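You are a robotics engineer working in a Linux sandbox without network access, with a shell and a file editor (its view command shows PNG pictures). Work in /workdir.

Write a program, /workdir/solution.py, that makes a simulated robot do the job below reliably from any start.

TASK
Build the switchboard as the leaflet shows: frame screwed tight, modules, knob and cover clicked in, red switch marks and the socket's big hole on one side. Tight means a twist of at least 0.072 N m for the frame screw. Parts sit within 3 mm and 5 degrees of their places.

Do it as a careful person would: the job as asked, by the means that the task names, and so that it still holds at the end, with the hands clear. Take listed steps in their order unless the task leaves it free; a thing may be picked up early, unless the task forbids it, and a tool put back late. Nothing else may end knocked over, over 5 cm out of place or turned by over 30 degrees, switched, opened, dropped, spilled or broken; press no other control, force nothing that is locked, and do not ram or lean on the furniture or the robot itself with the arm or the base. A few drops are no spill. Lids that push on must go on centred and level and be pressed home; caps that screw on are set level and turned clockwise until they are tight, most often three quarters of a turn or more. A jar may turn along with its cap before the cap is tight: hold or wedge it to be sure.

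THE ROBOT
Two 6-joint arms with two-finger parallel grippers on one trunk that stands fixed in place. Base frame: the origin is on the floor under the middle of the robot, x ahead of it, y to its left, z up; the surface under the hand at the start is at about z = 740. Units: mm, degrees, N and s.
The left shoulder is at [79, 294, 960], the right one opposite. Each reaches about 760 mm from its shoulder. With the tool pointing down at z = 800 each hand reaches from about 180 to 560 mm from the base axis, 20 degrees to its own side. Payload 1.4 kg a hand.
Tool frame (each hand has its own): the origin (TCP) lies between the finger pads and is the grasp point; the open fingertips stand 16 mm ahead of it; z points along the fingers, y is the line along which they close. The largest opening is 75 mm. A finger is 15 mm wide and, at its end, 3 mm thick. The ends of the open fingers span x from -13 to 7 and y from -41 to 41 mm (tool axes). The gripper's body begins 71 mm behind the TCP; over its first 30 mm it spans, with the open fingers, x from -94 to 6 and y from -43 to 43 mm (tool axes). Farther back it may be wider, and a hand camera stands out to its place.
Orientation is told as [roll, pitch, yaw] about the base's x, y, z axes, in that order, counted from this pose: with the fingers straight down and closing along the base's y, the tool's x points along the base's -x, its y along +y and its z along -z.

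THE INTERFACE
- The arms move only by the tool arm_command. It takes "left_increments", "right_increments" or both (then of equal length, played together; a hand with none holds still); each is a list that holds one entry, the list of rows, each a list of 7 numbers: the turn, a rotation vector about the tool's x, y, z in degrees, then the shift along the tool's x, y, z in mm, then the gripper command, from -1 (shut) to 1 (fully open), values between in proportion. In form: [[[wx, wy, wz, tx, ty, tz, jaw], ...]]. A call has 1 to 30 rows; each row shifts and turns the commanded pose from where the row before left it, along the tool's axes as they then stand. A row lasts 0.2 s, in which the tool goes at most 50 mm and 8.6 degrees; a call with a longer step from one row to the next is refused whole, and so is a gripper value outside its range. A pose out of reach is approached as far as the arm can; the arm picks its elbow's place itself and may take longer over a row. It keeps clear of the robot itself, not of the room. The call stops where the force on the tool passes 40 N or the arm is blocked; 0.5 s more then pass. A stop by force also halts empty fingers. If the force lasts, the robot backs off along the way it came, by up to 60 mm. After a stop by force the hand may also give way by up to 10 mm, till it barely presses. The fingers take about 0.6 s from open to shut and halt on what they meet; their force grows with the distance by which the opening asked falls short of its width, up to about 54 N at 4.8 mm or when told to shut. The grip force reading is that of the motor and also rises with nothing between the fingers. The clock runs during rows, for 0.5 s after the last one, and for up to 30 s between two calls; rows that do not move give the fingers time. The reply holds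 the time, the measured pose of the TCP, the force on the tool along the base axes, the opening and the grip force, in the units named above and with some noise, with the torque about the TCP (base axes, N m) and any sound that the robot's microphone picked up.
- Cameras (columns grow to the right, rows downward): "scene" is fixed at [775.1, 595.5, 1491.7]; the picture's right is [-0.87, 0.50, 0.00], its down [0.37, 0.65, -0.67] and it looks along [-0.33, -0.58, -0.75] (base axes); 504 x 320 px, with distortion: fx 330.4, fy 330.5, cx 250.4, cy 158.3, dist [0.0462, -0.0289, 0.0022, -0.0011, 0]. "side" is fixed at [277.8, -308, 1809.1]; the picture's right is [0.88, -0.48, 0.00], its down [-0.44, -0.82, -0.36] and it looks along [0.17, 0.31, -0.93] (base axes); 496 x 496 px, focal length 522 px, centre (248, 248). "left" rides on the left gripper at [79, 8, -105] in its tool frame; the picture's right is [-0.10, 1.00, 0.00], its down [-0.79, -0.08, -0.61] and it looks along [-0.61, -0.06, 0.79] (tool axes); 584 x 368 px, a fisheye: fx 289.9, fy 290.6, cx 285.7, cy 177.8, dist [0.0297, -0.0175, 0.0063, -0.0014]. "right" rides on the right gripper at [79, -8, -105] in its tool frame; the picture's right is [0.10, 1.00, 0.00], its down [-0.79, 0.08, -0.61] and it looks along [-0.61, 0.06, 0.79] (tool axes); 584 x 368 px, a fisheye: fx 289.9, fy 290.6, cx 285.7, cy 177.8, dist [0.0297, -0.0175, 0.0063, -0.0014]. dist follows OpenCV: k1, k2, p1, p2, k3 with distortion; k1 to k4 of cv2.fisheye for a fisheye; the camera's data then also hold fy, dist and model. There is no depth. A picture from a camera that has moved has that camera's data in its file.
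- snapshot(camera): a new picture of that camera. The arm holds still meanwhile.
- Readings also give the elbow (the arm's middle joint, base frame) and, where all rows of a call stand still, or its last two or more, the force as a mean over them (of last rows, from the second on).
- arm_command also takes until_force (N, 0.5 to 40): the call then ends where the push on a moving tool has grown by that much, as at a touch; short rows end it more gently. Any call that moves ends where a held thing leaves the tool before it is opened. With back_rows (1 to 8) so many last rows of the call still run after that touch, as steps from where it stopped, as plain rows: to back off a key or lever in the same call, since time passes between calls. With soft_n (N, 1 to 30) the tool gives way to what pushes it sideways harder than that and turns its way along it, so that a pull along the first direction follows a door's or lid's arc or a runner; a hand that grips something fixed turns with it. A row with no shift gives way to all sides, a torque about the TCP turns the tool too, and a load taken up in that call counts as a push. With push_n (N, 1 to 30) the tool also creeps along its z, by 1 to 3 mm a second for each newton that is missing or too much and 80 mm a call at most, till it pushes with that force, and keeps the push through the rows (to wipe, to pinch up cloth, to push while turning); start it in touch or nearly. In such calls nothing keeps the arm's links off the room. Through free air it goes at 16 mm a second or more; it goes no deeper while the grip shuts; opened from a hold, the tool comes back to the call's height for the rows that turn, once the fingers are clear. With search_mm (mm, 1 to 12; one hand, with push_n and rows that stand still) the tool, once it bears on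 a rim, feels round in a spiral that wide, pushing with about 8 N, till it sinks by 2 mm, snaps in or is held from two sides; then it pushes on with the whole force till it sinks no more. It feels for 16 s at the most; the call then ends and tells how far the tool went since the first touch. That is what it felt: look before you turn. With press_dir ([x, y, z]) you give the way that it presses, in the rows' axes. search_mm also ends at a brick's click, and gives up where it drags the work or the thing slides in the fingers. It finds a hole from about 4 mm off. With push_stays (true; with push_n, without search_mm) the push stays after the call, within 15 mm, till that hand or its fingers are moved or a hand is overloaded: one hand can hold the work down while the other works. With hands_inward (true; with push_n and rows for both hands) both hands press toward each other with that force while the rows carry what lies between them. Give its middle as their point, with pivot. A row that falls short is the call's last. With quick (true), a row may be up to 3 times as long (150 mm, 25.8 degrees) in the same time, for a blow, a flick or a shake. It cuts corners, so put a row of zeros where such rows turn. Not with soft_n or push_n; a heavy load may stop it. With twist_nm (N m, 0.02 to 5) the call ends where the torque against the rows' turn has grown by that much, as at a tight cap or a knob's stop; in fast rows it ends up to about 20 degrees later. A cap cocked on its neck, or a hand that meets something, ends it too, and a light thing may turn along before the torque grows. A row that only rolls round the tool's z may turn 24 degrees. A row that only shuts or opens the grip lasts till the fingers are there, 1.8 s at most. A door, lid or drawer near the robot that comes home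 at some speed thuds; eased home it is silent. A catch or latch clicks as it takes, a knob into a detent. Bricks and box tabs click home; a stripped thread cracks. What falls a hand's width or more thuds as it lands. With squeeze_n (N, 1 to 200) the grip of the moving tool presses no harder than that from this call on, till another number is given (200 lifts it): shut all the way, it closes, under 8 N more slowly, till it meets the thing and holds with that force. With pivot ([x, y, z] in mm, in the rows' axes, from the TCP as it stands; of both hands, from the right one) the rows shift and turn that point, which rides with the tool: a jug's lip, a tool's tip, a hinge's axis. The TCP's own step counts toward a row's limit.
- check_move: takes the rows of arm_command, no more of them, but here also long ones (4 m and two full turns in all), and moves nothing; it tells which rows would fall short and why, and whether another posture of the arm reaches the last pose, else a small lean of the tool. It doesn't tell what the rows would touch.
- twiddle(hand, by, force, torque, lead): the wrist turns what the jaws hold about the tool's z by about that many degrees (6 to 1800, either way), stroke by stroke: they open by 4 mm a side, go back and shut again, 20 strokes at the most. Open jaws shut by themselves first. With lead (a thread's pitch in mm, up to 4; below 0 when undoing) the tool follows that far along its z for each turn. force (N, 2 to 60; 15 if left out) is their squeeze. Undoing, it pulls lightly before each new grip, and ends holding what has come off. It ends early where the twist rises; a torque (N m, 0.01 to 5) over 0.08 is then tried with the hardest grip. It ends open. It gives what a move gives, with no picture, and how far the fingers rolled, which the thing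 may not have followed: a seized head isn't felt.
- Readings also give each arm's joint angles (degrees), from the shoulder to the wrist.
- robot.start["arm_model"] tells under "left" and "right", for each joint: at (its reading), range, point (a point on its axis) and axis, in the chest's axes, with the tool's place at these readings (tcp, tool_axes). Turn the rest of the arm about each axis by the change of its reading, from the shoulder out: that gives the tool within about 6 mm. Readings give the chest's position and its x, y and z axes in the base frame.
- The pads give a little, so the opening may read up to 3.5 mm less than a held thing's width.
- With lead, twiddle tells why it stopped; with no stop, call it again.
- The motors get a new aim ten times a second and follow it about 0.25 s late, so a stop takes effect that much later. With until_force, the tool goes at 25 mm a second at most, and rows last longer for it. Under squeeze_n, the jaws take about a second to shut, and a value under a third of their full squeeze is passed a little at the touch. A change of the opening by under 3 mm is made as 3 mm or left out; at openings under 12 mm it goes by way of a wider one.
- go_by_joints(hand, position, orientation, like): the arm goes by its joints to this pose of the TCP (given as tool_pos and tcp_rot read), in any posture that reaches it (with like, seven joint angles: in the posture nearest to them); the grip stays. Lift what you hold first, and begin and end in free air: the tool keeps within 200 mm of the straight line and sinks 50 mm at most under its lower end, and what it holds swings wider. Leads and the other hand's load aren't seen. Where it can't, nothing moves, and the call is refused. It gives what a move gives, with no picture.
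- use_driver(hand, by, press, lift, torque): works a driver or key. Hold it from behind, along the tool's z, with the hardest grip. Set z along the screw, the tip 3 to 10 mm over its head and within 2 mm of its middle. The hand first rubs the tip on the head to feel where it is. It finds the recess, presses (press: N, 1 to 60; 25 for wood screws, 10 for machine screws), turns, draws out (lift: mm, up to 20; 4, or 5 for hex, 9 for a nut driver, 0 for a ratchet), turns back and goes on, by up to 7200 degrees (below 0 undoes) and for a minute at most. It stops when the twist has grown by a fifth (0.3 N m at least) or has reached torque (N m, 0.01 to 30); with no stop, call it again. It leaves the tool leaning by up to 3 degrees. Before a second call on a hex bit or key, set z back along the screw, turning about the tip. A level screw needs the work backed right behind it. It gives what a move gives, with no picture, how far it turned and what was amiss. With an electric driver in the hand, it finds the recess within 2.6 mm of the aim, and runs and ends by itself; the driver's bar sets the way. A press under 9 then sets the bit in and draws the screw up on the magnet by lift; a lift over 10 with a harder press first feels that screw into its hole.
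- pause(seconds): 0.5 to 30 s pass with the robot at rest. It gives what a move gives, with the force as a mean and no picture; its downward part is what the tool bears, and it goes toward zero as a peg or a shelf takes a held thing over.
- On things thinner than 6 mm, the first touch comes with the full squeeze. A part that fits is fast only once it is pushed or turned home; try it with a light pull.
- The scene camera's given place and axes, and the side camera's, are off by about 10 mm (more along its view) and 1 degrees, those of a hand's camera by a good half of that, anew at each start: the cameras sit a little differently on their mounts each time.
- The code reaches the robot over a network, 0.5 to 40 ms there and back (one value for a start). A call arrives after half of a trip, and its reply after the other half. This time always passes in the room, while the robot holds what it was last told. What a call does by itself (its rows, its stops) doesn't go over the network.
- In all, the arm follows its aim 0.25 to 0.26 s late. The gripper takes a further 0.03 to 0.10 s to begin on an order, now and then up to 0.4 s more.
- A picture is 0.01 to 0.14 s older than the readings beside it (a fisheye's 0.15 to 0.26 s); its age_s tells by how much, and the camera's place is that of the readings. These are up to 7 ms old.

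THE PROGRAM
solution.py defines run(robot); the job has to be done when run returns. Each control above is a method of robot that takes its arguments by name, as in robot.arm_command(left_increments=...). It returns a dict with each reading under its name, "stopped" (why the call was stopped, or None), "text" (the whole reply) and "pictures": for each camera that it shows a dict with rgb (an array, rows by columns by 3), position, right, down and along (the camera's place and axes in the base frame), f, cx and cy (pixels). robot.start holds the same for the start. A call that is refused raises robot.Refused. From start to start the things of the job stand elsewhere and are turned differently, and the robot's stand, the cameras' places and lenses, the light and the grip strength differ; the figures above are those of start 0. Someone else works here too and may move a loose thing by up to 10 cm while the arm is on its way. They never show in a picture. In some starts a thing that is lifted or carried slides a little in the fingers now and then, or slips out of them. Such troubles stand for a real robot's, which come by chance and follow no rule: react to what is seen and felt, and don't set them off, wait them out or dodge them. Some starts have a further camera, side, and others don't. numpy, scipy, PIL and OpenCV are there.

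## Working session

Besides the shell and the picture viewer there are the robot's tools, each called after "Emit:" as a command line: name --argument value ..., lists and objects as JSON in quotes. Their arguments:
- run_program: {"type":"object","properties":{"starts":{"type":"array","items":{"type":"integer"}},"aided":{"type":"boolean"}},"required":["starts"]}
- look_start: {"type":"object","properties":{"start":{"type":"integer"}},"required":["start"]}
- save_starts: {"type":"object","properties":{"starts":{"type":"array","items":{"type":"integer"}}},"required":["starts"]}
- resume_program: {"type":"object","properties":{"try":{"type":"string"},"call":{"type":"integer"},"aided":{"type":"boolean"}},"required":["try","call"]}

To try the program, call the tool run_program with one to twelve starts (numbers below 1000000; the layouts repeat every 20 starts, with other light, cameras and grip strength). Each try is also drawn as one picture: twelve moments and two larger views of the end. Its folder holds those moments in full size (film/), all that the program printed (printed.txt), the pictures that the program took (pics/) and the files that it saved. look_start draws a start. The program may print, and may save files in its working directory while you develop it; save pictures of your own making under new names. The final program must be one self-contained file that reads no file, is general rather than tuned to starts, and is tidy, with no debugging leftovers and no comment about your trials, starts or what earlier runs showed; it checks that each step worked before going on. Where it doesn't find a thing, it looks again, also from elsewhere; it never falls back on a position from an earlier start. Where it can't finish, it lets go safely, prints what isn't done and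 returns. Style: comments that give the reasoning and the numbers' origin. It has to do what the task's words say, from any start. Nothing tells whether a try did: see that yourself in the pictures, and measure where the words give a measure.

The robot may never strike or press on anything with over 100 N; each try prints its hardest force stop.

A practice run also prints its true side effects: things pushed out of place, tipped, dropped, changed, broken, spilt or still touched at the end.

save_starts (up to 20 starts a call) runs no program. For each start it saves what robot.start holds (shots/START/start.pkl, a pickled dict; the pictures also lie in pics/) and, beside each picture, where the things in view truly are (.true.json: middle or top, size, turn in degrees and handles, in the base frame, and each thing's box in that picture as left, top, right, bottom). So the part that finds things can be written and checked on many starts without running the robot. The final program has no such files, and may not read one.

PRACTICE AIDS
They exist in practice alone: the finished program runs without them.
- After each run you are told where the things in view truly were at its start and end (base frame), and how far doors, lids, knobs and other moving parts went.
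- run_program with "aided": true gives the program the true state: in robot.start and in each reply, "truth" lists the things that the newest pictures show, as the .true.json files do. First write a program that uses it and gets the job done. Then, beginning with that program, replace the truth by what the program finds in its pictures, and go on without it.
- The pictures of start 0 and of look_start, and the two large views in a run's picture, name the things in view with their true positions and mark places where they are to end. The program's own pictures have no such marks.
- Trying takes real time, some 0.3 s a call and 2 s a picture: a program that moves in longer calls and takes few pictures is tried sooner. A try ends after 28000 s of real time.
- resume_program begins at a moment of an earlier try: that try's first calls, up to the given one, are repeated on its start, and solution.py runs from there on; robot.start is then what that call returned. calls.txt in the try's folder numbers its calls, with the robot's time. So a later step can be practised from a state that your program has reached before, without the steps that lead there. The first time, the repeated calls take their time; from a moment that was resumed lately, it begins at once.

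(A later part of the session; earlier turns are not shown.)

Emit:
run_program --starts '[0]' --aided true

```text
start 0: the program ran to its end; ended at 18 s after 32 calls; force stops 0; side effects: none; picture: runs/002_start0/film.png
truly, at the start (base frame, mm): module frame middle [575.0, -75.0, 763.0], turned -90.0 degrees; fuse module middle [460.0, 145.0, 765.0], turned -90.0 degrees; indicator module middle [460.0, 265.0, 765.0], turned -90.0 degrees; switch module middle [550.0, 145.0, 765.0], turned -90.0 degrees; switch module middle [550.0, 205.0, 765.0], turned -90.0 degrees; switch module middle [550.0, 265.0, 765.0], turned -90.0 degrees; switch module middle [640.0, 205.0, 765.0], turned -90.0 degrees; bell module middle [460.0, 205.0, 765.0], turned -90.0 degrees; dimmer module middle [460.0, -310.0, 768.0], turned -90.0 degrees; socket module middle [460.0, -395.0, 763.0], turned -90.0 degrees; dimmer knob middle [545.0, -310.0, 756.0], turned -90.0 degrees; cover plate middle [680.0, -75.0, 763.0], turned -90.0 degrees; switchboard case middle [470.0, -75.0, 768.0], turned -90.0 degrees; yellow t-shirt middle [549.0, 492.0, 772.0], its own corners (two of the hem, then the upper outer ends) [[545.0, 571.0, 741.0], [553.0, 499.0, 741.0], [451.0, 443.0, 741.0], [626.0, 547.0, 741.0]], the middle of its top edge [526.0, 408.0, 745.0], 20% lying open; switchboard board middle [570.0, -75.0, 749.0], turned -90.0 degrees
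truly, at the end (base frame, mm): module frame middle [575.0, -75.0, 763.0], turned -90.0 degrees; frame screw middle [625.0, -305.0, 759.0], turned -90.0 degrees; frame screw middle [625.0, -345.0, 759.0], turned -90.0 degrees; fuse module middle [460.0, 145.0, 765.0], turned -90.0 degrees; indicator module middle [460.0, 265.0, 765.0], turned -90.0 degrees; switch module middle [550.0, 145.0, 765.0], turned -90.0 degrees; switch module middle [550.0, 205.0, 765.0], turned -90.0 degrees; switch module middle [550.0, 265.0, 765.0], turned -90.0 degrees; switch module middle [640.0, 205.0, 765.0], turned -90.0 degrees; bell module middle [460.0, 205.0, 765.0], turned -90.0 degrees; dimmer module middle [460.0, -310.0, 768.0], turned -90.0 degrees; socket module middle [460.0, -395.0, 763.0], turned -90.0 degrees; dimmer knob middle [545.0, -310.0, 756.0], turned -90.0 degrees; cover plate middle [680.0, -75.0, 763.0], turned -90.0 degrees; switchboard case middle [470.0, -75.0, 768.0], turned -90.0 degrees; switchboard board middle [570.0, -75.0, 749.0], turned -90.0 degrees
.0, 26.5, 72.6, 92.8, 12.5] [-33.4, 7.5, -18.7] []
left [560, 200, 900] [0, 0, 0] -> [575.1 179.3 921.7] [-1.5, -19.1, 0.2] None [13.0, 60.7, 0.0, 26.0, 74.3, 92.8, 12.5] [-11.1, 3.1, -11.1] []
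left [470, 200, 850] [0, 0, 0] -> [412.8 211.6 888.1] [2.3, 9.3, 0.2] None [12.6, 42.0, 0.0, 70.5, 77.1, 90.2, 12.6] [8.5, -2.3, 1.7] []
left [350, 300, 950] [0, 0, 0] -> [353.  300.9 950.3] [0.1, -0.7, 0.2] None [-0.1, 13.8, 0.0, 95.7, 69.8, 90.1, 0.1] [5.1, 0.3, 2.4] []
right [460, -350, 950] [0, 0, 0] -> [ 458.2 -351.2  951.2] [0.0, 0.0, 0.3] None [-6.6, 41.5, 0.0, 54.6, 83.9, 90.0, -6.8] [-10.4, 1.0, -4.3] []
right [460, -350, 850] [0, 0, 0] -> [ 462.9 -350.1  853.3] [0.0, -0.3, -0.2] None [-6.4, 43.8, 0.0, 73.1, 62.8, 89.9, -6.2] [1.6, -0.6, 1.0] []
right [600, -350, 850] [0, 0, 0] -> [ 529.8 -349.8  841.6] [0.1, 1.2, -0.2] None [-5.6, 73.8, 0.0, 19.1, 88.2, 90.0, -5.4] [6.2, -1.1, -2.3] []
right [470, -200, 850] [0, 0, 0] -> [ 477.5 -198.9  853.5] [0.4, -2.3, 0.1] None [12.4, 47.3, 0.0, 66.4, 63.9, 90.1, 12.3] [-3.3, -1.8, -1.4] []
right [570, -200, 850] [0, 0, 0] -> [ 522.5 -198.7  850.4] [-0.2, 0.4, 0.0] None [11.3, 72.1, 0.0, 20.3, 88.0, 90.1, 11.3] [-5.7, -2.0, 1.6] []
right [670, -200, 850] [0, 0, 0] -> [ 517.6 -200.   834.1] [-0.7, 2.9, 0.0] None [11.3, 76.1, 0.0, 16.5, 90.3, 90.1, 11.3] [3.6, 0.5, -3.6] []
right [570, -75, 850] [0, 0, 0] -> [ 525.3 -196.8  846.7] [-0.1, 0.1, -0.1] None [11.5, 74.5, 0.0, 16.3, 89.4, 90.1, 11.6] [3.0, 0.8, -0.4] []
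right [470, 50, 850] [0, 0, 0] -> [ 508.9 -125.2  850.3] [0.2, -1.0, 0.5] None [19.6, 73.0, 0.0, 18.4, 87.6, 90.1, 19.1] [2.9, 1.5, -0.5] []
time_s: 18.0
left_tool_pos: [352.0, 301.3, 949.4]
left_tcp_rot: [0.1, -0.5, 0.3]
left_force: [3.6, 0.6, 1.9]
left_wrist_torque: [0.05, 0.07, 0.05]
left_grip_width: 75.0
left_finger_force: 0.1
left_joint angles: [-0.2, 13.8, 0.0, 96.0, 69.8, 90.1, 0.1]
left_elbow: [142.9, 299.9, 1216.1]
right_tool_pos: [508.9, -125.2, 850.3]
right_tcp_rot: [0.2, -1.0, 0.5]
right_force: [2.9, 1.5, -0.5]
right_wrist_torque: [0.0, 0.03, 0.02]
right_grip_width: 75.0
right_finger_force: 0.1
right_joint angles: [19.6, 73.0, 0.0, 18.4, 87.6, 90.1, 19.1]
right_elbow: [317.1, -209.0, 1037.1]
right hand out of reach, approached as far as the arm can: row 3 (row 3: joint 4 at its end (1 is at the shoulder); short by 37.0 mm and 0.0 degrees)
right joints allow a turn about the tool's z of: [100.0, -10.0]
chest position: [0.2, -0.0, 960.1]
chest axes: [[1.0, 0.0, 0.0], [0.0, 1.0, 0.0], [0.0, 0.0, 1.0]]
```

```bash
cd /workdir && ls runs/002_start0 runs/002_start0/pics runs/002_start0/film; cat runs/002_start0/printed.txt | cut -c1-250; cat runs/002_start0/calls.txt | head -20
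```

```text
runs/002_start0:
calls.txt
film
film.png
log.pkl
pics
printed.txt
solution.py

runs/002_start0/film:
00_0s.png
01_0s.png
02_6s.png
03_6s.png
04_6s.png
05_11s.png
06_11s.png
07_17s.png
08_17s.png
09_17s.png
10_18s.png
11_18s.png

runs/002_start0/pics:
000_left.json
000_left.png
000_right.json
000_right.png
000_scene.json
000_scene.png
000_side.json
000_side.png
002_left.json
002_left.png
004_left.json
004_left.png
006_left.json
006_left.png
008_left.json
008_left.png
010_left.json
010_left.png
013_left.json
013_left.png
015_left.json
015_left.png
017_left.json
017_left.png
019_right.json
019_right.png
022_right.json
022_right.png
024_right.json
024_right.png
026_right.json
026_right.png
028_right.json
028_right.png
030_right.json
030_right.png
033_right.json
033_right.png
035_right.json
035_right.png
left [450, 200, 972] [0, 0, 0] -> [461.3 195.  968. ] [-1.2, -4.3, -0.2] None [13.2, 40.5, 0.0, 51.7, 83.3, 89.8, 13.0] [-12.5, 1.4, -7.0] []
taken
left [600, 200, 960] [0, -20, 0] -> [528.7 196.6 965.5] [-1.5, -14.5, 0.4] None [11.9, 49.8, 0.0, 35.8, 79.9, 91.6, 11.9] [-2.8, -0.4, -3.9] []
left [700, 200, 930] [0, -30, 0] -> [563.9 194.1 960.9] [-2.0, -20.3, 0.4] None [11.6, 55.2, 0.0, 27.4, 77.1, 92.2, 11.3] [-3.3, 0.0, -5.2] []
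left [700, 100, 930] [0, -30, 0] -> [583.5 187.2 958.9] [-2.7, -24.1, 0.8] None [12.0, 57.6, 0.0, 24.2, 74.2, 92.5, 11.7] [-12.6, 3.5, -7.4] []
left [700, 0, 930] [0, -30, 0] -> [581.2 177.6 929.3] [-2.1, -21.3, 0.4] None [13.1, 59.7, 0.0, 26.5, 72.6, 92.8, 12.5] [-33.4, 7.5, -18.7] []
left [560, 200, 900] [0, 0, 0] -> [575.1 179.3 921.7] [-1.5, -19.1, 0.2] None [13.0, 60.7, 0.0, 26.0, 74.3, 92.8, 12.5] [-11.1, 3.1, -11.1] []
left [470, 200, 850] [0, 0, 0] -> [412.8 211.6 888.1] [2.3, 9.3, 0.2] None [12.6, 42.0, 0.0, 70.5, 77.1, 90.2, 12.6] [8.5, -2.3, 1.7] []
left [350, 300, 950] [0, 0, 0] -> [353.  300.9 950.3] [0.1, -0.7, 0.2] None [-0.1, 13.8, 0.0, 95.7, 69.8, 90.1, 0.1] [5.1, 0.3, 2.4] []
right [460, -350, 950] [0, 0, 0] -> [ 458.2 -351.2  951.2] [0.0, 0.0, 0.3] None [-6.6, 41.5, 0.0, 54.6, 83.9, 90.0, -6.8] [-10.4, 1.0, -4.3] []
right [460, -350, 850] [0, 0, 0] -> [ 462.9 -350.1  853.3] [0.0, -0.3, -0.2] None [-6.4, 43.8, 0.0, 73.1, 62.8, 89.9, -6.2] [1.6, -0.6, 1.0] []
right [600, -350, 850] [0, 0, 0] -> [ 529.8 -349.8  841.6] [0.1, 1.2, -0.2] None [-5.6, 73.8, 0.0, 19.1, 88.2, 90.0, -5.4] [6.2, -1.1, -2.3] []
right [470, -200, 850] [0, 0, 0] -> [ 477.5 -198.9  853.5] [0.4, -2.3, 0.1] None [12.4, 47.3, 0.0, 66.4, 63.9, 90.1, 12.3] [-3.3, -1.8, -1.4] []
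right [570, -200, 850] [0, 0, 0] -> [ 522.5 -198.7  850.4] [-0.2, 0.4, 0.0] None [11.3, 72.1, 0.0, 20.3, 88.0, 90.1, 11.3] [-5.7, -2.0, 1.6] []
right [670, -200, 850] [0, 0, 0] -> [ 517.6 -200.   834.1] [-0.7, 2.9, 0.0] None [11.3, 76.1, 0.0, 16.5, 90.3, 90.1, 11.3] [3.6, 0.5, -3.6] []
right [570, -75, 850] [0, 0, 0] -> [ 525.3 -196.8  846.7] [-0.1, 0.1, -0.1] None [11.5, 74.5, 0.0, 16.3, 89.4, 90.1, 11.6] [3.0, 0.8, -0.4] []
right [470, 50, 850] [0, 0, 0] -> [ 508.9 -125.2  850.3] [0.2, -1.0, 0.5] None [19.6, 73.0, 0.0, 18.4, 87.6, 90.1, 19.1] [2.9, 1.5, -0.5] []
time_s: 18.0
left_tool_pos: [352.0, 301.3, 949.4]
left_tcp_rot: [0.1, -0.5, 0.3]
left_force: [3.6, 0.6, 1.9]
left_wrist_torque: [0.05, 0.07, 0.05]
left_grip_width: 75.0
left_finger_force: 0.1
left_joint angles: [-0.2, 13.8, 0.0, 96.0, 69.8, 90.1, 0.1]
left_elbow: [142.9, 299.9, 1216.1]
right_tool_pos: [508.9, -125.2, 850.3]
right_tcp_rot: [0.2, -1.0, 0.5]
right_force: [2.9, 1.5, -0.5]
right_wrist_torque: [0.0, 0.03, 0.02]
right_grip_width: 75.0
right_finger_force: 0.1
right_joint angles: [19.6, 73.0, 0.0, 18.4, 87.6, 90.1, 19.1]
right_elbow: [317.1, -209.0, 1037.1]
right hand out of reach, approached as far as the arm can: row 3 (row 3: joint 4 at its end (1 is at the shoulder); short by 37.0 mm and 0.0 degrees)
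right joints allow a turn about the tool's z of: [100.0, -10.0]
chest position: [0.2, -0.0, 960.1]
chest axes: [[1.0, 0.0, 0.0], [0.0, 1.0, 0.0], [0.0, 0.0, 1.0]]
1 1.3 s arm_command
2 1.3 s snapshot
3 2.2 s arm_command
4 2.3 s snapshot
5 3.0 s arm_command
6 3.1 s snapshot
7 4.0 s arm_command
8 4.1 s snapshot
9 4.8 s arm_command
10 4.8 s snapshot
11 5.6 s arm_command
12 5.6 s snapshot
13 7.0 s arm_command
14 7.0 s snapshot
15 8.4 s arm_command
16 8.4 s snapshot
17 10.2 s arm_command
18 10.2 s snapshot
19 11.3 s arm_command
20 11.4 s snapshot
```

View /workdir/runs/002_start0/film.png

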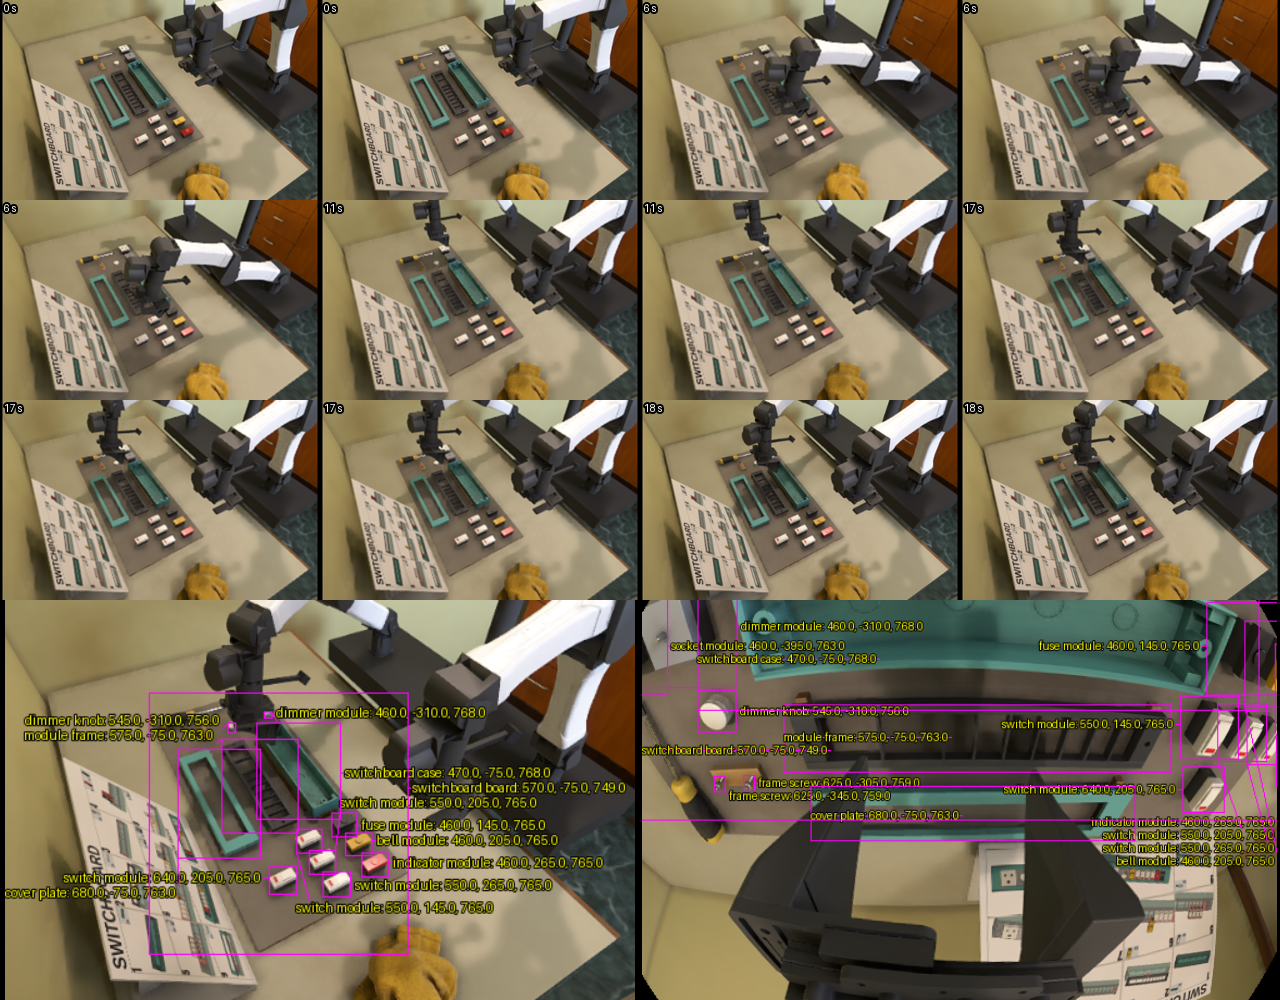

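```bash
cd /workdir && cat > dev/mont.py <<'E'
import sys
from PIL import Image, ImageDraw
def mont(files,out,cols=2,scale=1.0,rot=False):
    ims=[Image.open(f).convert('RGB') for f in files]
    if rot: ims=[i.rotate(180) for i in ims]
    w=int(max(i.size[0] for i in ims)*scale); h=int(max(i.size[1] for i in ims)*scale)
    W=Image.new('RGB',(w*cols,h*((len(ims)+cols-1)//cols)))
    for k,(i,f) in enumerate(zip(ims,files)):
        i=i.resize((int(i.size[0]*scale),int(i.size[1]*scale)),Image.LANCZOS)
        ImageDraw.Draw(i).text((3,3),f.split('/')[-1],fill=(255,0,0))
        W.paste(i,((k%cols)*w,(k//cols)*h))
    W.save(out)
if __name__=='__main__':
    mont(sys.argv[5:],sys.argv[1],int(sys.argv[2]),float(sys.argv[3]),int(sys.argv[4]))
E
P=runs/002_start0/pics; python3 dev/mont.py m.png 2 1.6 1 $P/008_left.png $P/013_left.png $P/015_left.png $P/022_right.png $P/024_right.png $P/026_right.png
```

```text
(no output)
```

View /workdir/m.png

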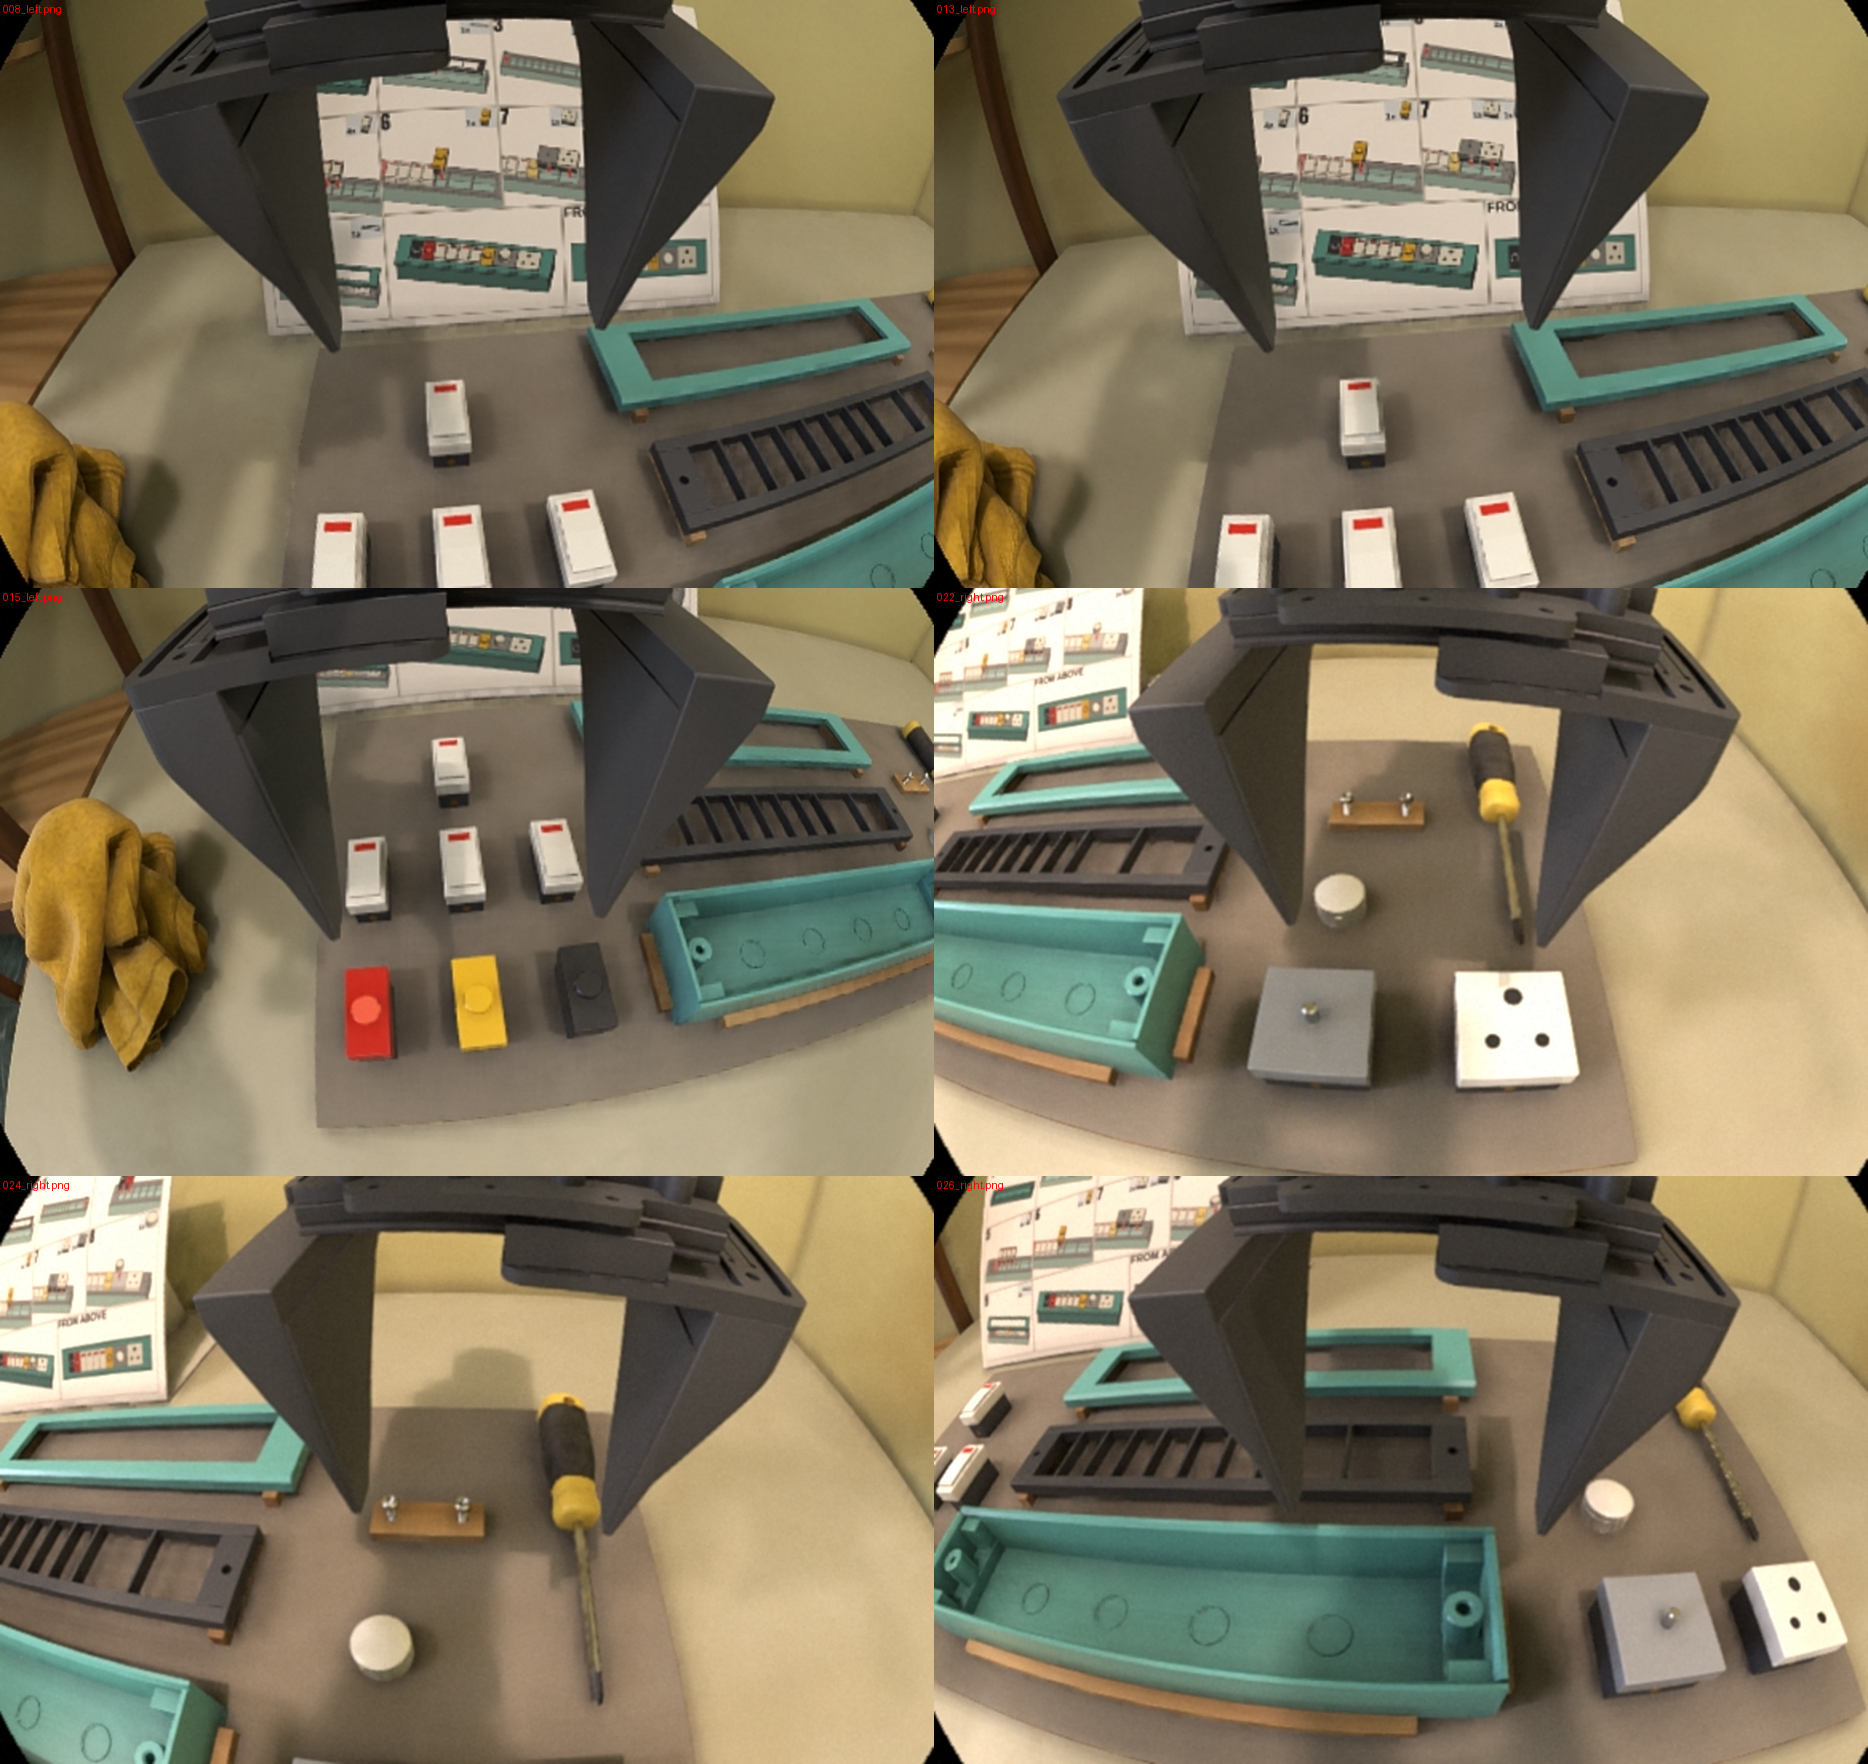

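```bash
cd /workdir && cat > dev/kin.py <<'E'
import numpy as np, pickle
from scipy.spatial.transform import Rotation as Rot
R0 = np.diag([-1.0, 1.0, -1.0])
def rpy_to_R(rpy):
    return Rot.from_euler('xyz', rpy, degrees=True).as_matrix() @ R0
def R_to_rpy(R):
    return Rot.from_matrix(R @ R0.T).as_euler('xyz', degrees=True)
def rod(a, t):
    x,y,z=a; c,s=np.cos(t),np.sin(t); C=1-c
    return np.array([[c+x*x*C,x*y*C-z*s,x*z*C+y*s],[y*x*C+z*s,c+y*y*C,y*z*C-x*s],[z*x*C-y*s,z*y*C+x*s,c+z*z*C]])
J=[0,1,3,4,5,6]
class Kin:
    def __init__(s, start, name):
        m=start['arm_model'][name]
        s.chest=np.array(start['chest position'])
        s.q0=np.array(m['at'])[J]; s.rng=np.array(m['range'])[J]
        s.pt=np.array(m['point'])[J]+s.chest; s.ax=np.array(m['axis'])[J]
        s.ax/=np.linalg.norm(s.ax,axis=1)[:,None]
        s.tcp=np.array(m['tcp'])+s.chest
        s.R=Rot.from_matrix(np.array(m['tool_axes']).T).as_matrix()
    def fk(s,q,full=False):
        R=np.eye(3); t=np.zeros(3); P=[];A=[]
        for i in range(6):
            P.append(R@s.pt[i]+t); A.append(R@s.ax[i])
            Ri=rod(s.ax[i],np.radians(q[i]-s.q0[i]))
            t=t+R@(s.pt[i]-Ri@s.pt[i]); R=R@Ri
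        p=R@s.tcp+t
        if full: return p,R@s.R,np.array(P),np.array(A)
        return p,R@s.R
    def jac(s,q):
        p,R,P,A=s.fk(q,True)
        return p,R,np.vstack([np.cross(A,p-P).T,A.T])
    def ik(s,p,R,q=None,it=60,lim=True):
        q=np.array([0,50,50,60,90,0.]) if q is None else np.array(q,float)
        for _ in range(it):
            pc,Rc,Jm=s.jac(q)
            e=np.r_[p-pc,200*Rot.from_matrix(R@Rc.T).as_rotvec()]
            if np.linalg.norm(e)<0.02: break
            Jm[3:]*=200
            dq=np.degrees(Jm.T@np.linalg.solve(Jm@Jm.T+25*np.eye(6),e))
            dq*=min(1,20/np.abs(dq).max())
            q=q+dq
            if lim: q=np.clip(q,s.rng[:,0],s.rng[:,1])
        return q,np.linalg.norm(e)
    def margin(s,q):
        return np.minimum(q-s.rng[:,0],s.rng[:,1]-q).min()
E
cat > dev/w1.py <<'E'
from kin import *
np.set_printoptions(precision=1,suppress=True,linewidth=200)
st=pickle.load(open('../shots/0/start.pkl','rb'))
K={n:Kin(st,n) for n in ('left','right')}
log=pickle.load(open('../runs/002_start0/log.pkl','rb'))
print(log[0].keys())
k=K['right']
for q in ([-6.6, 41.5, 54.6, 83.9, 90.0, -6.8],[11.3, 72.1, 20.3, 88.0, 90.1, 11.3]):
    p,R=k.fk(q); print(p,R_to_rpy(R))
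p,R,P,A=k.fk([0,0,90,90,90,0],True); print(p,R,P,A)
# max reach along x from the right shoulder for given z, pitch
for z in (760,780,800,830,860,900,950,1000):
    row=[]
    for pitch in (10,0,-5,-10,-15,-20,-30,-45,-60,-90):
        best=0;q=None
        for x in range(350,900,5):
            q2,e=k.ik(np.array([x,-300,z]),rpy_to_R([0,pitch,0]),q)
            if e<0.5 and k.margin(q2)>1: best=x-60;q=q2
            elif best: break
        row.append(best)
    print(z,row)
E
cd dev && python3 w1.py
```

```text
dict_keys(['stopped', 'text', 'taken', 'truth', 'pictures'])
[ 458.1 -351.3  951.2] [0.  0.  0.2]
[ 523. -199.  851.] [-0.2  0.4  0. ]
[ 281.2 -300.  1043.8] [[-1. -0. -0.]
 [-0.  1.  0.]
 [ 0.  0. -1.]] [[  60.2 -300.   919.2]
 [  80.2 -299.9  960.1]
 [  80.2 -300.  1224.1]
 [ 325.2 -300.  1284.1]
 [ 364.7 -300.  1210.1]
 [ 325.2 -300.  1174.7]] [[ 0.  0.  1.]
 [-0.  1.  0.]
 [-0.  1.  0.]
 [-0.  1. -0.]
 [-1. -0.  0.]
 [-0.  0. -1.]]
760 [450, 490, 510, 530, 555, 575, 615, 675, 720, 750]
780 [445, 485, 510, 530, 550, 570, 615, 675, 720, 755]
800 [440, 485, 505, 525, 550, 570, 610, 670, 720, 760]
830 [430, 480, 500, 520, 540, 565, 605, 670, 720, 765]
860 [415, 470, 490, 515, 535, 555, 600, 665, 715, 770]
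900 [390, 450, 475, 500, 520, 545, 590, 655, 710, 775]
950 [335, 410, 445, 475, 500, 520, 570, 635, 700, 775]
1000 [0, 345, 390, 430, 465, 490, 540, 615, 680, 770]
```

```bash
cd /workdir && cat > dev/base.py <<'E'
import numpy as np, cv2, pickle, time
from scipy.spatial.transform import Rotation as Rot
np.set_printoptions(precision=1,suppress=True,linewidth=200)
R0 = np.diag([-1.0, 1.0, -1.0])
def rpy_to_R(rpy):
    return Rot.from_euler('xyz', rpy, degrees=True).as_matrix() @ R0
def R_to_rpy(R):
    return Rot.from_matrix(R @ R0.T).as_euler('xyz', degrees=True)
def radial(name,p,pitch,spin=0):
    az=np.degrees(np.arctan2(p[1]-(300 if name=='left' else -300),p[0]-60))
    return rpy_to_R([0,pitch,az])@Rot.from_euler('z',spin,degrees=True).as_matrix()
class Arm:
    def __init__(s, robot, name):
        s.robot, s.name = robot, name
        s.jaw = 1.0
        s.take(robot.start)
        s.cp, s.cR = s.p.copy(), s.R.copy()
    def take(s, r):
        s.r = r
        s.p = np.array(r[s.name + '_tool_pos'], float)
        s.R = rpy_to_R(r[s.name + '_tcp_rot'])
        return r
    def rows(s, p0, Ra, p1, Rb, step=40, turn=8, jaw=None, n=None):
        jaw = s.jaw if jaw is None else jaw
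        rv = Rot.from_matrix(Ra.T @ Rb).as_rotvec()
        if n is None:
            n = max(1, int(np.ceil(np.linalg.norm(p1 - p0) / step)), int(np.ceil(np.degrees(np.linalg.norm(rv)) / turn)))
        out = []
        Rk = Ra
        for k in range(n):
            out.append(list(np.degrees(rv / n)) + list(Rk.T @ (p1 - p0) / n) + [jaw])
            Rk = Rk @ Rot.from_rotvec(rv / n).as_matrix()
        return [[float(x) for x in r] for r in out]
    def cmd(s, rows, **kw):
        return s.take(s.robot.arm_command(**{s.name + '_increments': [rows]}, **kw))
    def move(s, p, R, **kw):
        p=np.array(p,float)
        rows = s.rows(s.cp, s.cR, p, R, step=kw.pop('step', 40))
        s.cp,s.cR=p,R
        for i in range(0, len(rows), 30):
            r = s.cmd(rows[i:i + 30], **kw)
        return r
E
cat > dev/t2.py <<'E'
def run(robot):
    L, Rr = Arm(robot, 'left'), Arm(robot, 'right')
    log = []
    def go(a, p, R, snap=True):
        r = a.move(p, R)
        print(a.name, np.array(p), R_to_rpy(R), '->', a.p-p, np.degrees(Rot.from_matrix(a.R@R.T).as_rotvec()), r['stopped'], r[a.name+'_joint angles'], r[a.name+'_force'], 'OUT' if 'out of reach' in r['text'] else '')
        if snap:
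            r2 = robot.snapshot(camera=a.name)
            log.append((r,r2))
        return r
    go(L, [400, 200, 972], rpy_to_R([0, -10, 0]),False)
    go(L, [640, 200, 1000], rpy_to_R([0, -75, 0]))
    go(L, [700, 200, 1000], rpy_to_R([0, -75, 0]))
    go(L, [700, 120, 1000], rpy_to_R([0, -75, -10]))
    go(L, [700, 40, 1000], rpy_to_R([0, -75, -15]))
    go(L, [700, 40, 900], rpy_to_R([0, -75, -15]))
    go(L, [700, 120, 900], rpy_to_R([0, -75, -10]))
    go(L, [700, 200, 900], rpy_to_R([0, -75, 0]))
    go(L, [450, 200, 900], rpy_to_R([0, -10, 0]))
    go(L, [450, 150, 850], rpy_to_R([0, 0, 0]))
    for ax in range(3):
        for sg in (1,-1):
            for k in range(8):
                d=np.zeros(3); d[ax]=sg*0.7
                go(L, L.cp+d, L.cR, False)
    for k in range(3):
        r=robot.pause(seconds=1); print(r['left_tool_pos'], r['left_force'])
    print(r['text'])
    pickle.dump(log, open('log.pkl', 'wb'))
E
cat dev/base.py dev/t2.py > solution.py
```

```text
(no output)
```

Emit:
run_program --starts '[0]' --aided true

```text
start 0: the program ran to its end; ended at 53 s after 70 calls; force stops 0; side effects: none; picture: runs/003_start0/film.png
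truly, at the start (base frame, mm): module frame middle [575.0, -75.0, 763.0], turned -90.0 degrees; fuse module middle [460.0, 145.0, 765.0], turned -90.0 degrees; indicator module middle [460.0, 265.0, 765.0], turned -90.0 degrees; switch module middle [550.0, 145.0, 765.0], turned -90.0 degrees; switch module middle [550.0, 205.0, 765.0], turned -90.0 degrees; switch module middle [550.0, 265.0, 765.0], turned -90.0 degrees; switch module middle [640.0, 205.0, 765.0], turned -90.0 degrees; bell module middle [460.0, 205.0, 765.0], turned -90.0 degrees; dimmer module middle [460.0, -310.0, 768.0], turned -90.0 degrees; socket module middle [460.0, -395.0, 763.0], turned -90.0 degrees; dimmer knob middle [545.0, -310.0, 756.0], turned -90.0 degrees; cover plate middle [680.0, -75.0, 763.0], turned -90.0 degrees; switchboard case middle [470.0, -75.0, 768.0], turned -90.0 degrees; yellow t-shirt middle [549.0, 492.0, 772.0], its own corners (two of the hem, then the upper outer ends) [[545.0, 571.0, 741.0], [553.0, 499.0, 741.0], [451.0, 443.0, 741.0], [626.0, 547.0, 741.0]], the middle of its top edge [526.0, 408.0, 745.0], 20% lying open; switchboard board middle [570.0, -75.0, 749.0], turned -90.0 degrees
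truly, at the end (base frame, mm): module frame middle [575.0, -75.0, 763.0], turned -90.0 degrees; frame screw middle [625.0, -305.0, 759.0], turned -90.0 degrees; frame screw middle [625.0, -345.0, 759.0], turned -90.0 degrees; fuse module middle [460.0, 145.0, 765.0], turned -90.0 degrees; indicator module middle [460.0, 265.0, 765.0], turned -90.0 degrees; switch module middle [550.0, 145.0, 765.0], turned -90.0 degrees; switch module middle [550.0, 205.0, 765.0], turned -90.0 degrees; switch module middle [550.0, 265.0, 765.0], turned -90.0 degrees; switch module middle [640.0, 205.0, 765.0], turned -90.0 degrees; bell module middle [460.0, 205.0, 765.0], turned -90.0 degrees; dimmer module middle [460.0, -310.0, 768.0], turned -90.0 degrees; socket module middle [460.0, -395.0, 763.0], turned -90.0 degrees; dimmer knob middle [545.0, -310.0, 756.0], turned -90.0 degrees; cover plate middle [680.0, -75.0, 763.0], turned -90.0 degrees; switchboard case middle [470.0, -75.0, 768.0], turned -90.0 degrees; switchboard board middle [570.0, -75.0, 749.0], turned -90.0 degrees
eft [450.  150.  853.5] [0. 0. 0.] -> [ 0.   1.7 -2.1] [ 0.1  0.1 -0. ] None [18.9, 46.6, 0.0, 68.5, 65.0, 90.1, 18.9] [-1.1, 0.4, -0.4] 
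left [450.  150.  854.2] [0. 0. 0.] -> [-0.5  1.5 -2.4] [ 0.1  0.2 -0. ] None [18.9, 46.6, 0.0, 68.5, 65.1, 90.1, 19.0] [-1.1, 0.1, -0.8] 
left [450.  150.  854.9] [0. 0. 0.] -> [ 0.1  1.3 -1.8] [0.1 0.  0. ] None [19.0, 46.5, 0.0, 68.2, 65.3, 90.1, 19.0] [4.1, 0.1, -1.2] 
left [450.  150.  855.6] [0. 0. 0.] -> [ 0.2  1.4 -1.8] [ 0.1  0.1 -0. ] None [18.9, 46.6, 0.0, 68.1, 65.5, 90.1, 18.9] [-1.1, 1.3, -1.6] 
left [450.  150.  854.9] [0. 0. 0.] -> [ 0.2  1.4 -1.1] [0.1 0.  0. ] None [18.9, 46.6, 0.0, 68.1, 65.5, 90.1, 18.9] [-1.7, 0.5, -0.4] 
left [450.  150.  854.2] [0. 0. 0.] -> [ 0.4  1.3 -0.9] [0.1 0.  0. ] None [18.9, 46.6, 0.0, 68.1, 65.3, 90.1, 18.9] [2.4, -1.0, 1.0] 
left [450.  150.  853.5] [0. 0. 0.] -> [ 0.4  1.7 -0.9] [0.1 0.  0. ] None [18.9, 46.6, 0.0, 68.3, 65.2, 90.1, 18.9] [1.7, 0.4, 1.2] 
left [450.  150.  852.8] [0. 0. 0.] -> [ 0.4  1.7 -0.2] [ 0.1  0.1 -0. ] None [18.9, 46.6, 0.0, 68.3, 65.2, 90.1, 18.9] [1.6, -0.1, -0.1] 
left [450.  150.  852.1] [0. 0. 0.] -> [0.3 1.7 0.4] [ 0.1  0.1 -0. ] None [18.9, 46.6, 0.0, 68.3, 65.2, 90.1, 18.9] [-1.0, 0.3, -0.2] 
left [450.  150.  851.4] [0. 0. 0.] -> [0.7 1.1 0.4] [ 0.  -0.1  0. ] None [18.9, 46.6, 0.0, 68.5, 64.9, 90.1, 19.0] [3.9, -1.1, 0.2] 
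left [450.  150.  850.7] [0. 0. 0.] -> [0.5 1.  0.9] [ 0.  -0.1  0. ] None [18.9, 46.6, 0.0, 68.4, 64.9, 90.1, 19.0] [1.4, -0.4, 0.4] 
left [450. 150. 850.] [0. 0. 0.] -> [0.2 1.3 0.6] [0.1 0.  0. ] None [18.9, 46.6, 0.0, 68.7, 64.7, 90.1, 19.0] [-0.8, -0.2, 0.5] 
[450.1, 151.2, 850.7] [1.5, 0.2, 0.5]
[450.1, 151.2, 850.7] [1.9, -0.4, 0.2]
[450.0, 151.2, 850.6] [0.9, -0.1, 0.3]
time_s: 53.1
left_tool_pos: [450.0, 151.2, 850.6]
left_tcp_rot: [0.1, 0.0, 0.0]
left_force: [0.9, -0.1, 0.3]
left_mean force: [1.16, -0.24, 0.38]
left_wrist_torque: [0.05, 0.06, -0.06]
left_grip_width: 75.0
left_finger_force: 0.0
left_joint angles: [19.0, 46.6, 0.0, 68.7, 64.7, 90.1, 19.0]
left_elbow: [260.0, 231.0, 1141.1]
right_tool_pos: [266.5, -455.1, 1024.3]
right_tcp_rot: [-0.8, -0.1, -0.3]
right_force: [0.9, -0.3, -1.0]
right_mean force: [0.15, -0.07, 0.1]
right_wrist_torque: [-0.01, 0.0, -0.01]
right_grip_width: 75.0
right_finger_force: 0.1
right_joint angles: [-31.5, 5.2, 0.0, 89.1, 85.3, 90.6, -31.2]
right_elbow: [98.1, -323.1, 1222.7]
chest position: [0.2, -0.0, 960.1]
chest axes: [[1.0, 0.0, 0.0], [0.0, 1.0, 0.0], [0.0, 0.0, 1.0]]
```

```bash
cd /workdir && head -44 runs/003_start0/printed.txt | cut -c1-170; P=runs/003_start0/pics; ls $P | grep png | tr '\n' ' '; python3 dev/mont.py m.png 2 1.65 1 $(ls $P/*left.png | sed -n '3,8p')
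```

```text
left [400 200 972] [  0. -10.   0.] -> [-4.1  0.3  0.2] [-0.2  0.3 -0.1] None [15.8, 17.8, 0.0, 84.8, 68.0, 92.4, 15.4] [-2.4, -0.9, -0.8] 
left [ 640  200 1000] [  0. -75.   0.] -> [-2.6 -2.4  1.4] [-0.3  0.3 -0.3] None [13.3, 25.5, 0.0, 99.3, -19.1, 102.6, 3.8] [-6.3, 0.6, 0.5] 
left [ 700  200 1000] [  0. -75.   0.] -> [-2.1  0.   4.3] [-0.3 -0.4  0.2] None [11.6, 37.8, 0.0, 79.8, -12.7, 101.4, 3.4] [-9.5, 0.8, -1.2] 
left [ 700  120 1000] [  0. -75. -10.] -> [-0.9  3.3  2. ] [-0.5 -0.3  0.7] None [17.2, 41.8, 0.0, 73.8, -10.9, 97.5, 2.4] [-8.5, 2.4, -1.6] 
left [ 700   40 1000] [  0. -75. -15.] -> [0.7 1.2 3.3] [-0.2 -0.2  0.1] None [23.9, 49.3, 0.0, 60.1, -4.5, 98.7, 2.5] [-11.4, 5.6, -2.1] 
left [700  40 900] [  0. -75. -15.] -> [ 0.4 -0.8  6.3] [-0.2 -0.3 -0.1] None [24.1, 56.1, 0.0, 70.4, -21.6, 98.6, 2.4] [5.5, -2.5, 1.0] 
left [700 120 900] [  0. -75. -10.] -> [-0.1 -1.4 -3.4] [-0.1  0.2  0. ] None [17.5, 51.2, 0.0, 81.9, -27.7, 97.2, 2.2] [8.7, -3.5, -1.9] 
left [700 200 900] [  0. -75.   0.] -> [ 0.3 -4.6 -5.1] [ 0.2  0.5 -0.7] None [11.8, 48.4, 0.0, 87.3, -29.9, 100.8, 2.8] [3.0, 0.4, 1.5] 
left [450 200 900] [  0. -10.   0.] -> [1.2 1.8 1.7] [-0.1 -0.6  0.1] None [13.6, 30.4, 0.0, 82.8, 56.5, 92.5, 13.5] [3.6, -0.8, -0.2] 
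left [450 150 850] [0. 0. 0.] -> [-0.2  3.7  0.6] [-0.1 -0.3  0.1] None [18.7, 45.9, 0.0, 69.9, 63.9, 90.0, 18.8] [-9.3, 4.6, -1.3] 
left [450.7 150.  850. ] [0. 0. 0.] -> [0.5 2.2 1.1] [ 0.  -0.3  0.1] None [18.8, 46.3, 0.0, 69.0, 64.3, 90.1, 18.9] [-9.8, 2.9, -1.1] 
left [451.4 150.  850. ] [0. 0. 0.] -> [-0.2  1.4  1.4] [-0.1 -0.4 -0. ] None [18.9, 46.3, 0.0, 69.0, 64.3, 90.1, 18.9] [-3.4, 1.1, 0.0] 
left [452.1 150.  850. ] [0. 0. 0.] -> [-0.2  1.1  0.9] [ 0.  -0.4  0. ] None [18.9, 46.6, 0.0, 68.5, 64.5, 90.1, 18.9] [-3.4, 2.0, 0.0] 
left [452.8 150.  850. ] [0. 0. 0.] -> [-0.1  1.   1.1] [ 0.  -0.4  0. ] None [18.9, 46.8, 0.0, 68.1, 64.7, 90.1, 18.9] [-2.9, 1.6, -0.4] 
left [453.5 150.  850. ] [0. 0. 0.] -> [-0.2  0.9  1. ] [ 0.  -0.4  0. ] None [18.9, 47.0, 0.0, 67.8, 64.9, 90.1, 18.9] [-3.5, 1.0, -0.2] 
left [454.2 150.  850. ] [0. 0. 0.] -> [-0.2  0.4  1.3] [ 0.  -0.4  0. ] None [18.9, 47.2, 0.0, 67.4, 65.1, 90.1, 18.9] [-3.0, 1.8, -0.3] 
left [454.9 150.  850. ] [0. 0. 0.] -> [0.2 0.3 1.7] [ 0.  -0.4  0. ] None [18.9, 47.4, 0.0, 67.0, 65.2, 90.1, 18.9] [-3.9, 1.3, -1.0] 
left [455.6 150.  850. ] [0. 0. 0.] -> [0.5 0.6 1.7] [ 0.  -0.4  0.1] None [18.8, 47.7, 0.0, 66.4, 65.5, 90.1, 18.8] [-6.3, 2.4, -0.3] 
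left [454.9 150.  850. ] [0. 0. 0.] -> [1.6 0.4 1.8] [-0.1 -0.5  0.1] None [18.8, 47.7, 0.0, 66.4, 65.4, 90.1, 18.9] [1.3, 0.5, 0.9] 
left [454.2 150.  850. ] [0. 0. 0.] -> [1.  0.2 0.5] [ 0.  -0.2  0. ] None [18.8, 47.7, 0.0, 66.8, 65.3, 90.1, 18.9] [2.5, -0.7, 1.1] 
left [453.5 150.  850. ] [0. 0. 0.] -> [ 0.7  1.  -0.2] [0.1 0.  0. ] None [18.8, 47.7, 0.0, 67.0, 65.4, 90.1, 18.9] [3.4, -0.3, 1.2] 
left [452.8 150.  850. ] [0. 0. 0.] -> [-0.5  0.9 -2.1] [ 0.2  0.2 -0. ] None [18.9, 47.6, 0.0, 67.6, 65.1, 90.1, 18.9] [3.5, -1.4, 0.8] 
left [452.1 150.  850. ] [0. 0. 0.] -> [ 0.2  1.  -2.3] [ 0.2  0.2 -0. ] None [18.9, 47.6, 0.0, 67.7, 65.0, 90.1, 18.9] [2.9, -1.3, 0.4] 
left [451.4 150.  850. ] [0. 0. 0.] -> [ 0.2  1.4 -2. ] [ 0.2  0.2 -0. ] None [18.9, 47.4, 0.0, 68.0, 64.9, 90.1, 18.9] [4.2, -1.3, 0.2] 
left [450.7 150.  850. ] [0. 0. 0.] -> [-0.5  1.7 -2. ] [ 0.2  0.3 -0. ] None [18.9, 47.2, 0.0, 68.4, 64.8, 90.1, 18.9] [-0.8, 1.6, -0.7] 
left [450. 150. 850.] [0. 0. 0.] -> [ 0.2  1.4 -2. ] [ 0.2  0.3 -0. ] None [18.9, 47.2, 0.0, 68.4, 64.7, 90.1, 18.9] [2.3, 0.1, -0.5] 
left [450.  150.7 850. ] [0. 0. 0.] -> [-0.2  1.2 -2.1] [ 0.2  0.3 -0. ] None [18.9, 46.9, 0.0, 68.8, 64.6, 90.1, 18.9] [3.8, -1.7, 0.1] 
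left [450.  151.4 850. ] [0. 0. 0.] -> [-0.2  0.5 -2.2] [ 0.2  0.3 -0. ] None [18.9, 46.9, 0.0, 68.8, 64.6, 90.1, 18.9] [2.9, -1.1, -0.3] 
left [450.  152.1 850. ] [0. 0. 0.] -> [-0.6  0.6 -2.5] [0.2 0.3 0.1] None [18.8, 46.8, 0.0, 69.1, 64.4, 90.1, 18.9] [3.0, -2.2, -0.3] 
left [450.  152.8 850. ] [0. 0. 0.] -> [-0.5  0.7 -2.3] [0.2 0.3 0.1] None [18.7, 46.8, 0.0, 69.2, 64.4, 90.1, 18.8] [3.3, -1.7, -0.3] 
left [450.  153.5 850. ] [0. 0. 0.] -> [-0.6 -0.1 -2.4] [0.2 0.3 0.1] None [18.7, 46.8, 0.0, 69.2, 64.4, 90.1, 18.8] [2.3, -0.7, -0.4] 
left [450.  154.2 850. ] [0. 0. 0.] -> [-0.8 -0.2 -2.9] [0.2 0.3 0.1] None [18.6, 46.6, 0.0, 69.5, 64.2, 90.1, 18.7] [3.0, -2.0, -0.8] 
left [450.  154.9 850. ] [0. 0. 0.] -> [-0.9 -0.5 -2.9] [0.2 0.3 0.1] None [18.6, 46.6, 0.0, 69.5, 64.3, 90.1, 18.7] [0.3, -0.5, -1.4] 
left [450.  155.6 850. ] [0. 0. 0.] -> [-0.8 -0.8 -2.5] [0.2 0.3 0.1] None [18.5, 46.6, 0.0, 69.5, 64.2, 90.1, 18.7] [1.6, -0.2, -0.2] 
left [450.  154.9 850. ] [0. 0. 0.] -> [-0.8  0.  -2.5] [0.2 0.3 0.1] None [18.5, 46.6, 0.0, 69.5, 64.2, 90.1, 18.7] [1.7, -0.2, 0.3] 
left [450.  154.2 850. ] [0. 0. 0.] -> [-0.8  0.4 -2.4] [0.2 0.3 0.1] None [18.6, 46.6, 0.0, 69.5, 64.3, 90.1, 18.7] [0.8, -0.3, -0.6] 
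left [450.  153.5 850. ] [0. 0. 0.] -> [-1.   0.6 -2.6] [0.2 0.3 0.1] None [18.6, 46.6, 0.0, 69.5, 64.3, 90.1, 18.7] [1.1, -1.2, -0.2] 
left [450.  152.8 850. ] [0. 0. 0.] -> [-1.2  0.8 -2.7] [ 0.2  0.3 -0. ] None [18.7, 46.6, 0.0, 69.5, 64.2, 90.1, 18.7] [0.2, 0.5, -0.3] 
left [450.  152.1 850. ] [0. 0. 0.] -> [-1.3  1.4 -2.5] [ 0.2  0.3 -0. ] None [18.7, 46.6, 0.0, 69.4, 64.3, 90.1, 18.7] [-0.9, 0.2, -0.6] 
left [450.  151.4 850. ] [0. 0. 0.] -> [-1.3  2.  -2.5] [ 0.2  0.3 -0. ] None [18.7, 46.6, 0.0, 69.4, 64.3, 90.1, 18.7] [-1.1, 1.0, -1.3] 
left [450.  150.7 850. ] [0. 0. 0.] -> [ 0.5  1.7 -0.9] [ 0.  -0.1  0. ] None [18.8, 46.6, 0.0, 69.0, 64.3, 90.1, 18.8] [6.7, -1.8, -0.6] 
left [450. 150. 850.] [0. 0. 0.] -> [ 0.1  1.8 -0.9] [0.1 0.  0. ] None [18.9, 46.6, 0.0, 69.0, 64.4, 90.1, 18.9] [-1.5, 1.0, -1.0] 
left [450.  150.  850.7] [0. 0. 0.] -> [-0.2  1.7 -1.4] [ 0.1  0.1 -0. ] None [18.9, 46.6, 0.0, 69.0, 64.5, 90.1, 18.9] [-1.5, 0.4, -1.5] 
left [450.  150.  851.4] [0. 0. 0.] -> [-0.2  1.7 -2.1] [ 0.1  0.1 -0. ] None [18.9, 46.6, 0.0, 69.0, 64.5, 90.1, 18.9] [0.0, -0.6, -0.6] 
000_left.png 000_right.png 000_scene.png 000_side.png 003_left.png 005_left.png 008_left.png 010_left.png 012_left.png 014_left.png 016_left.png 019_left.png 021_left.png 
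```

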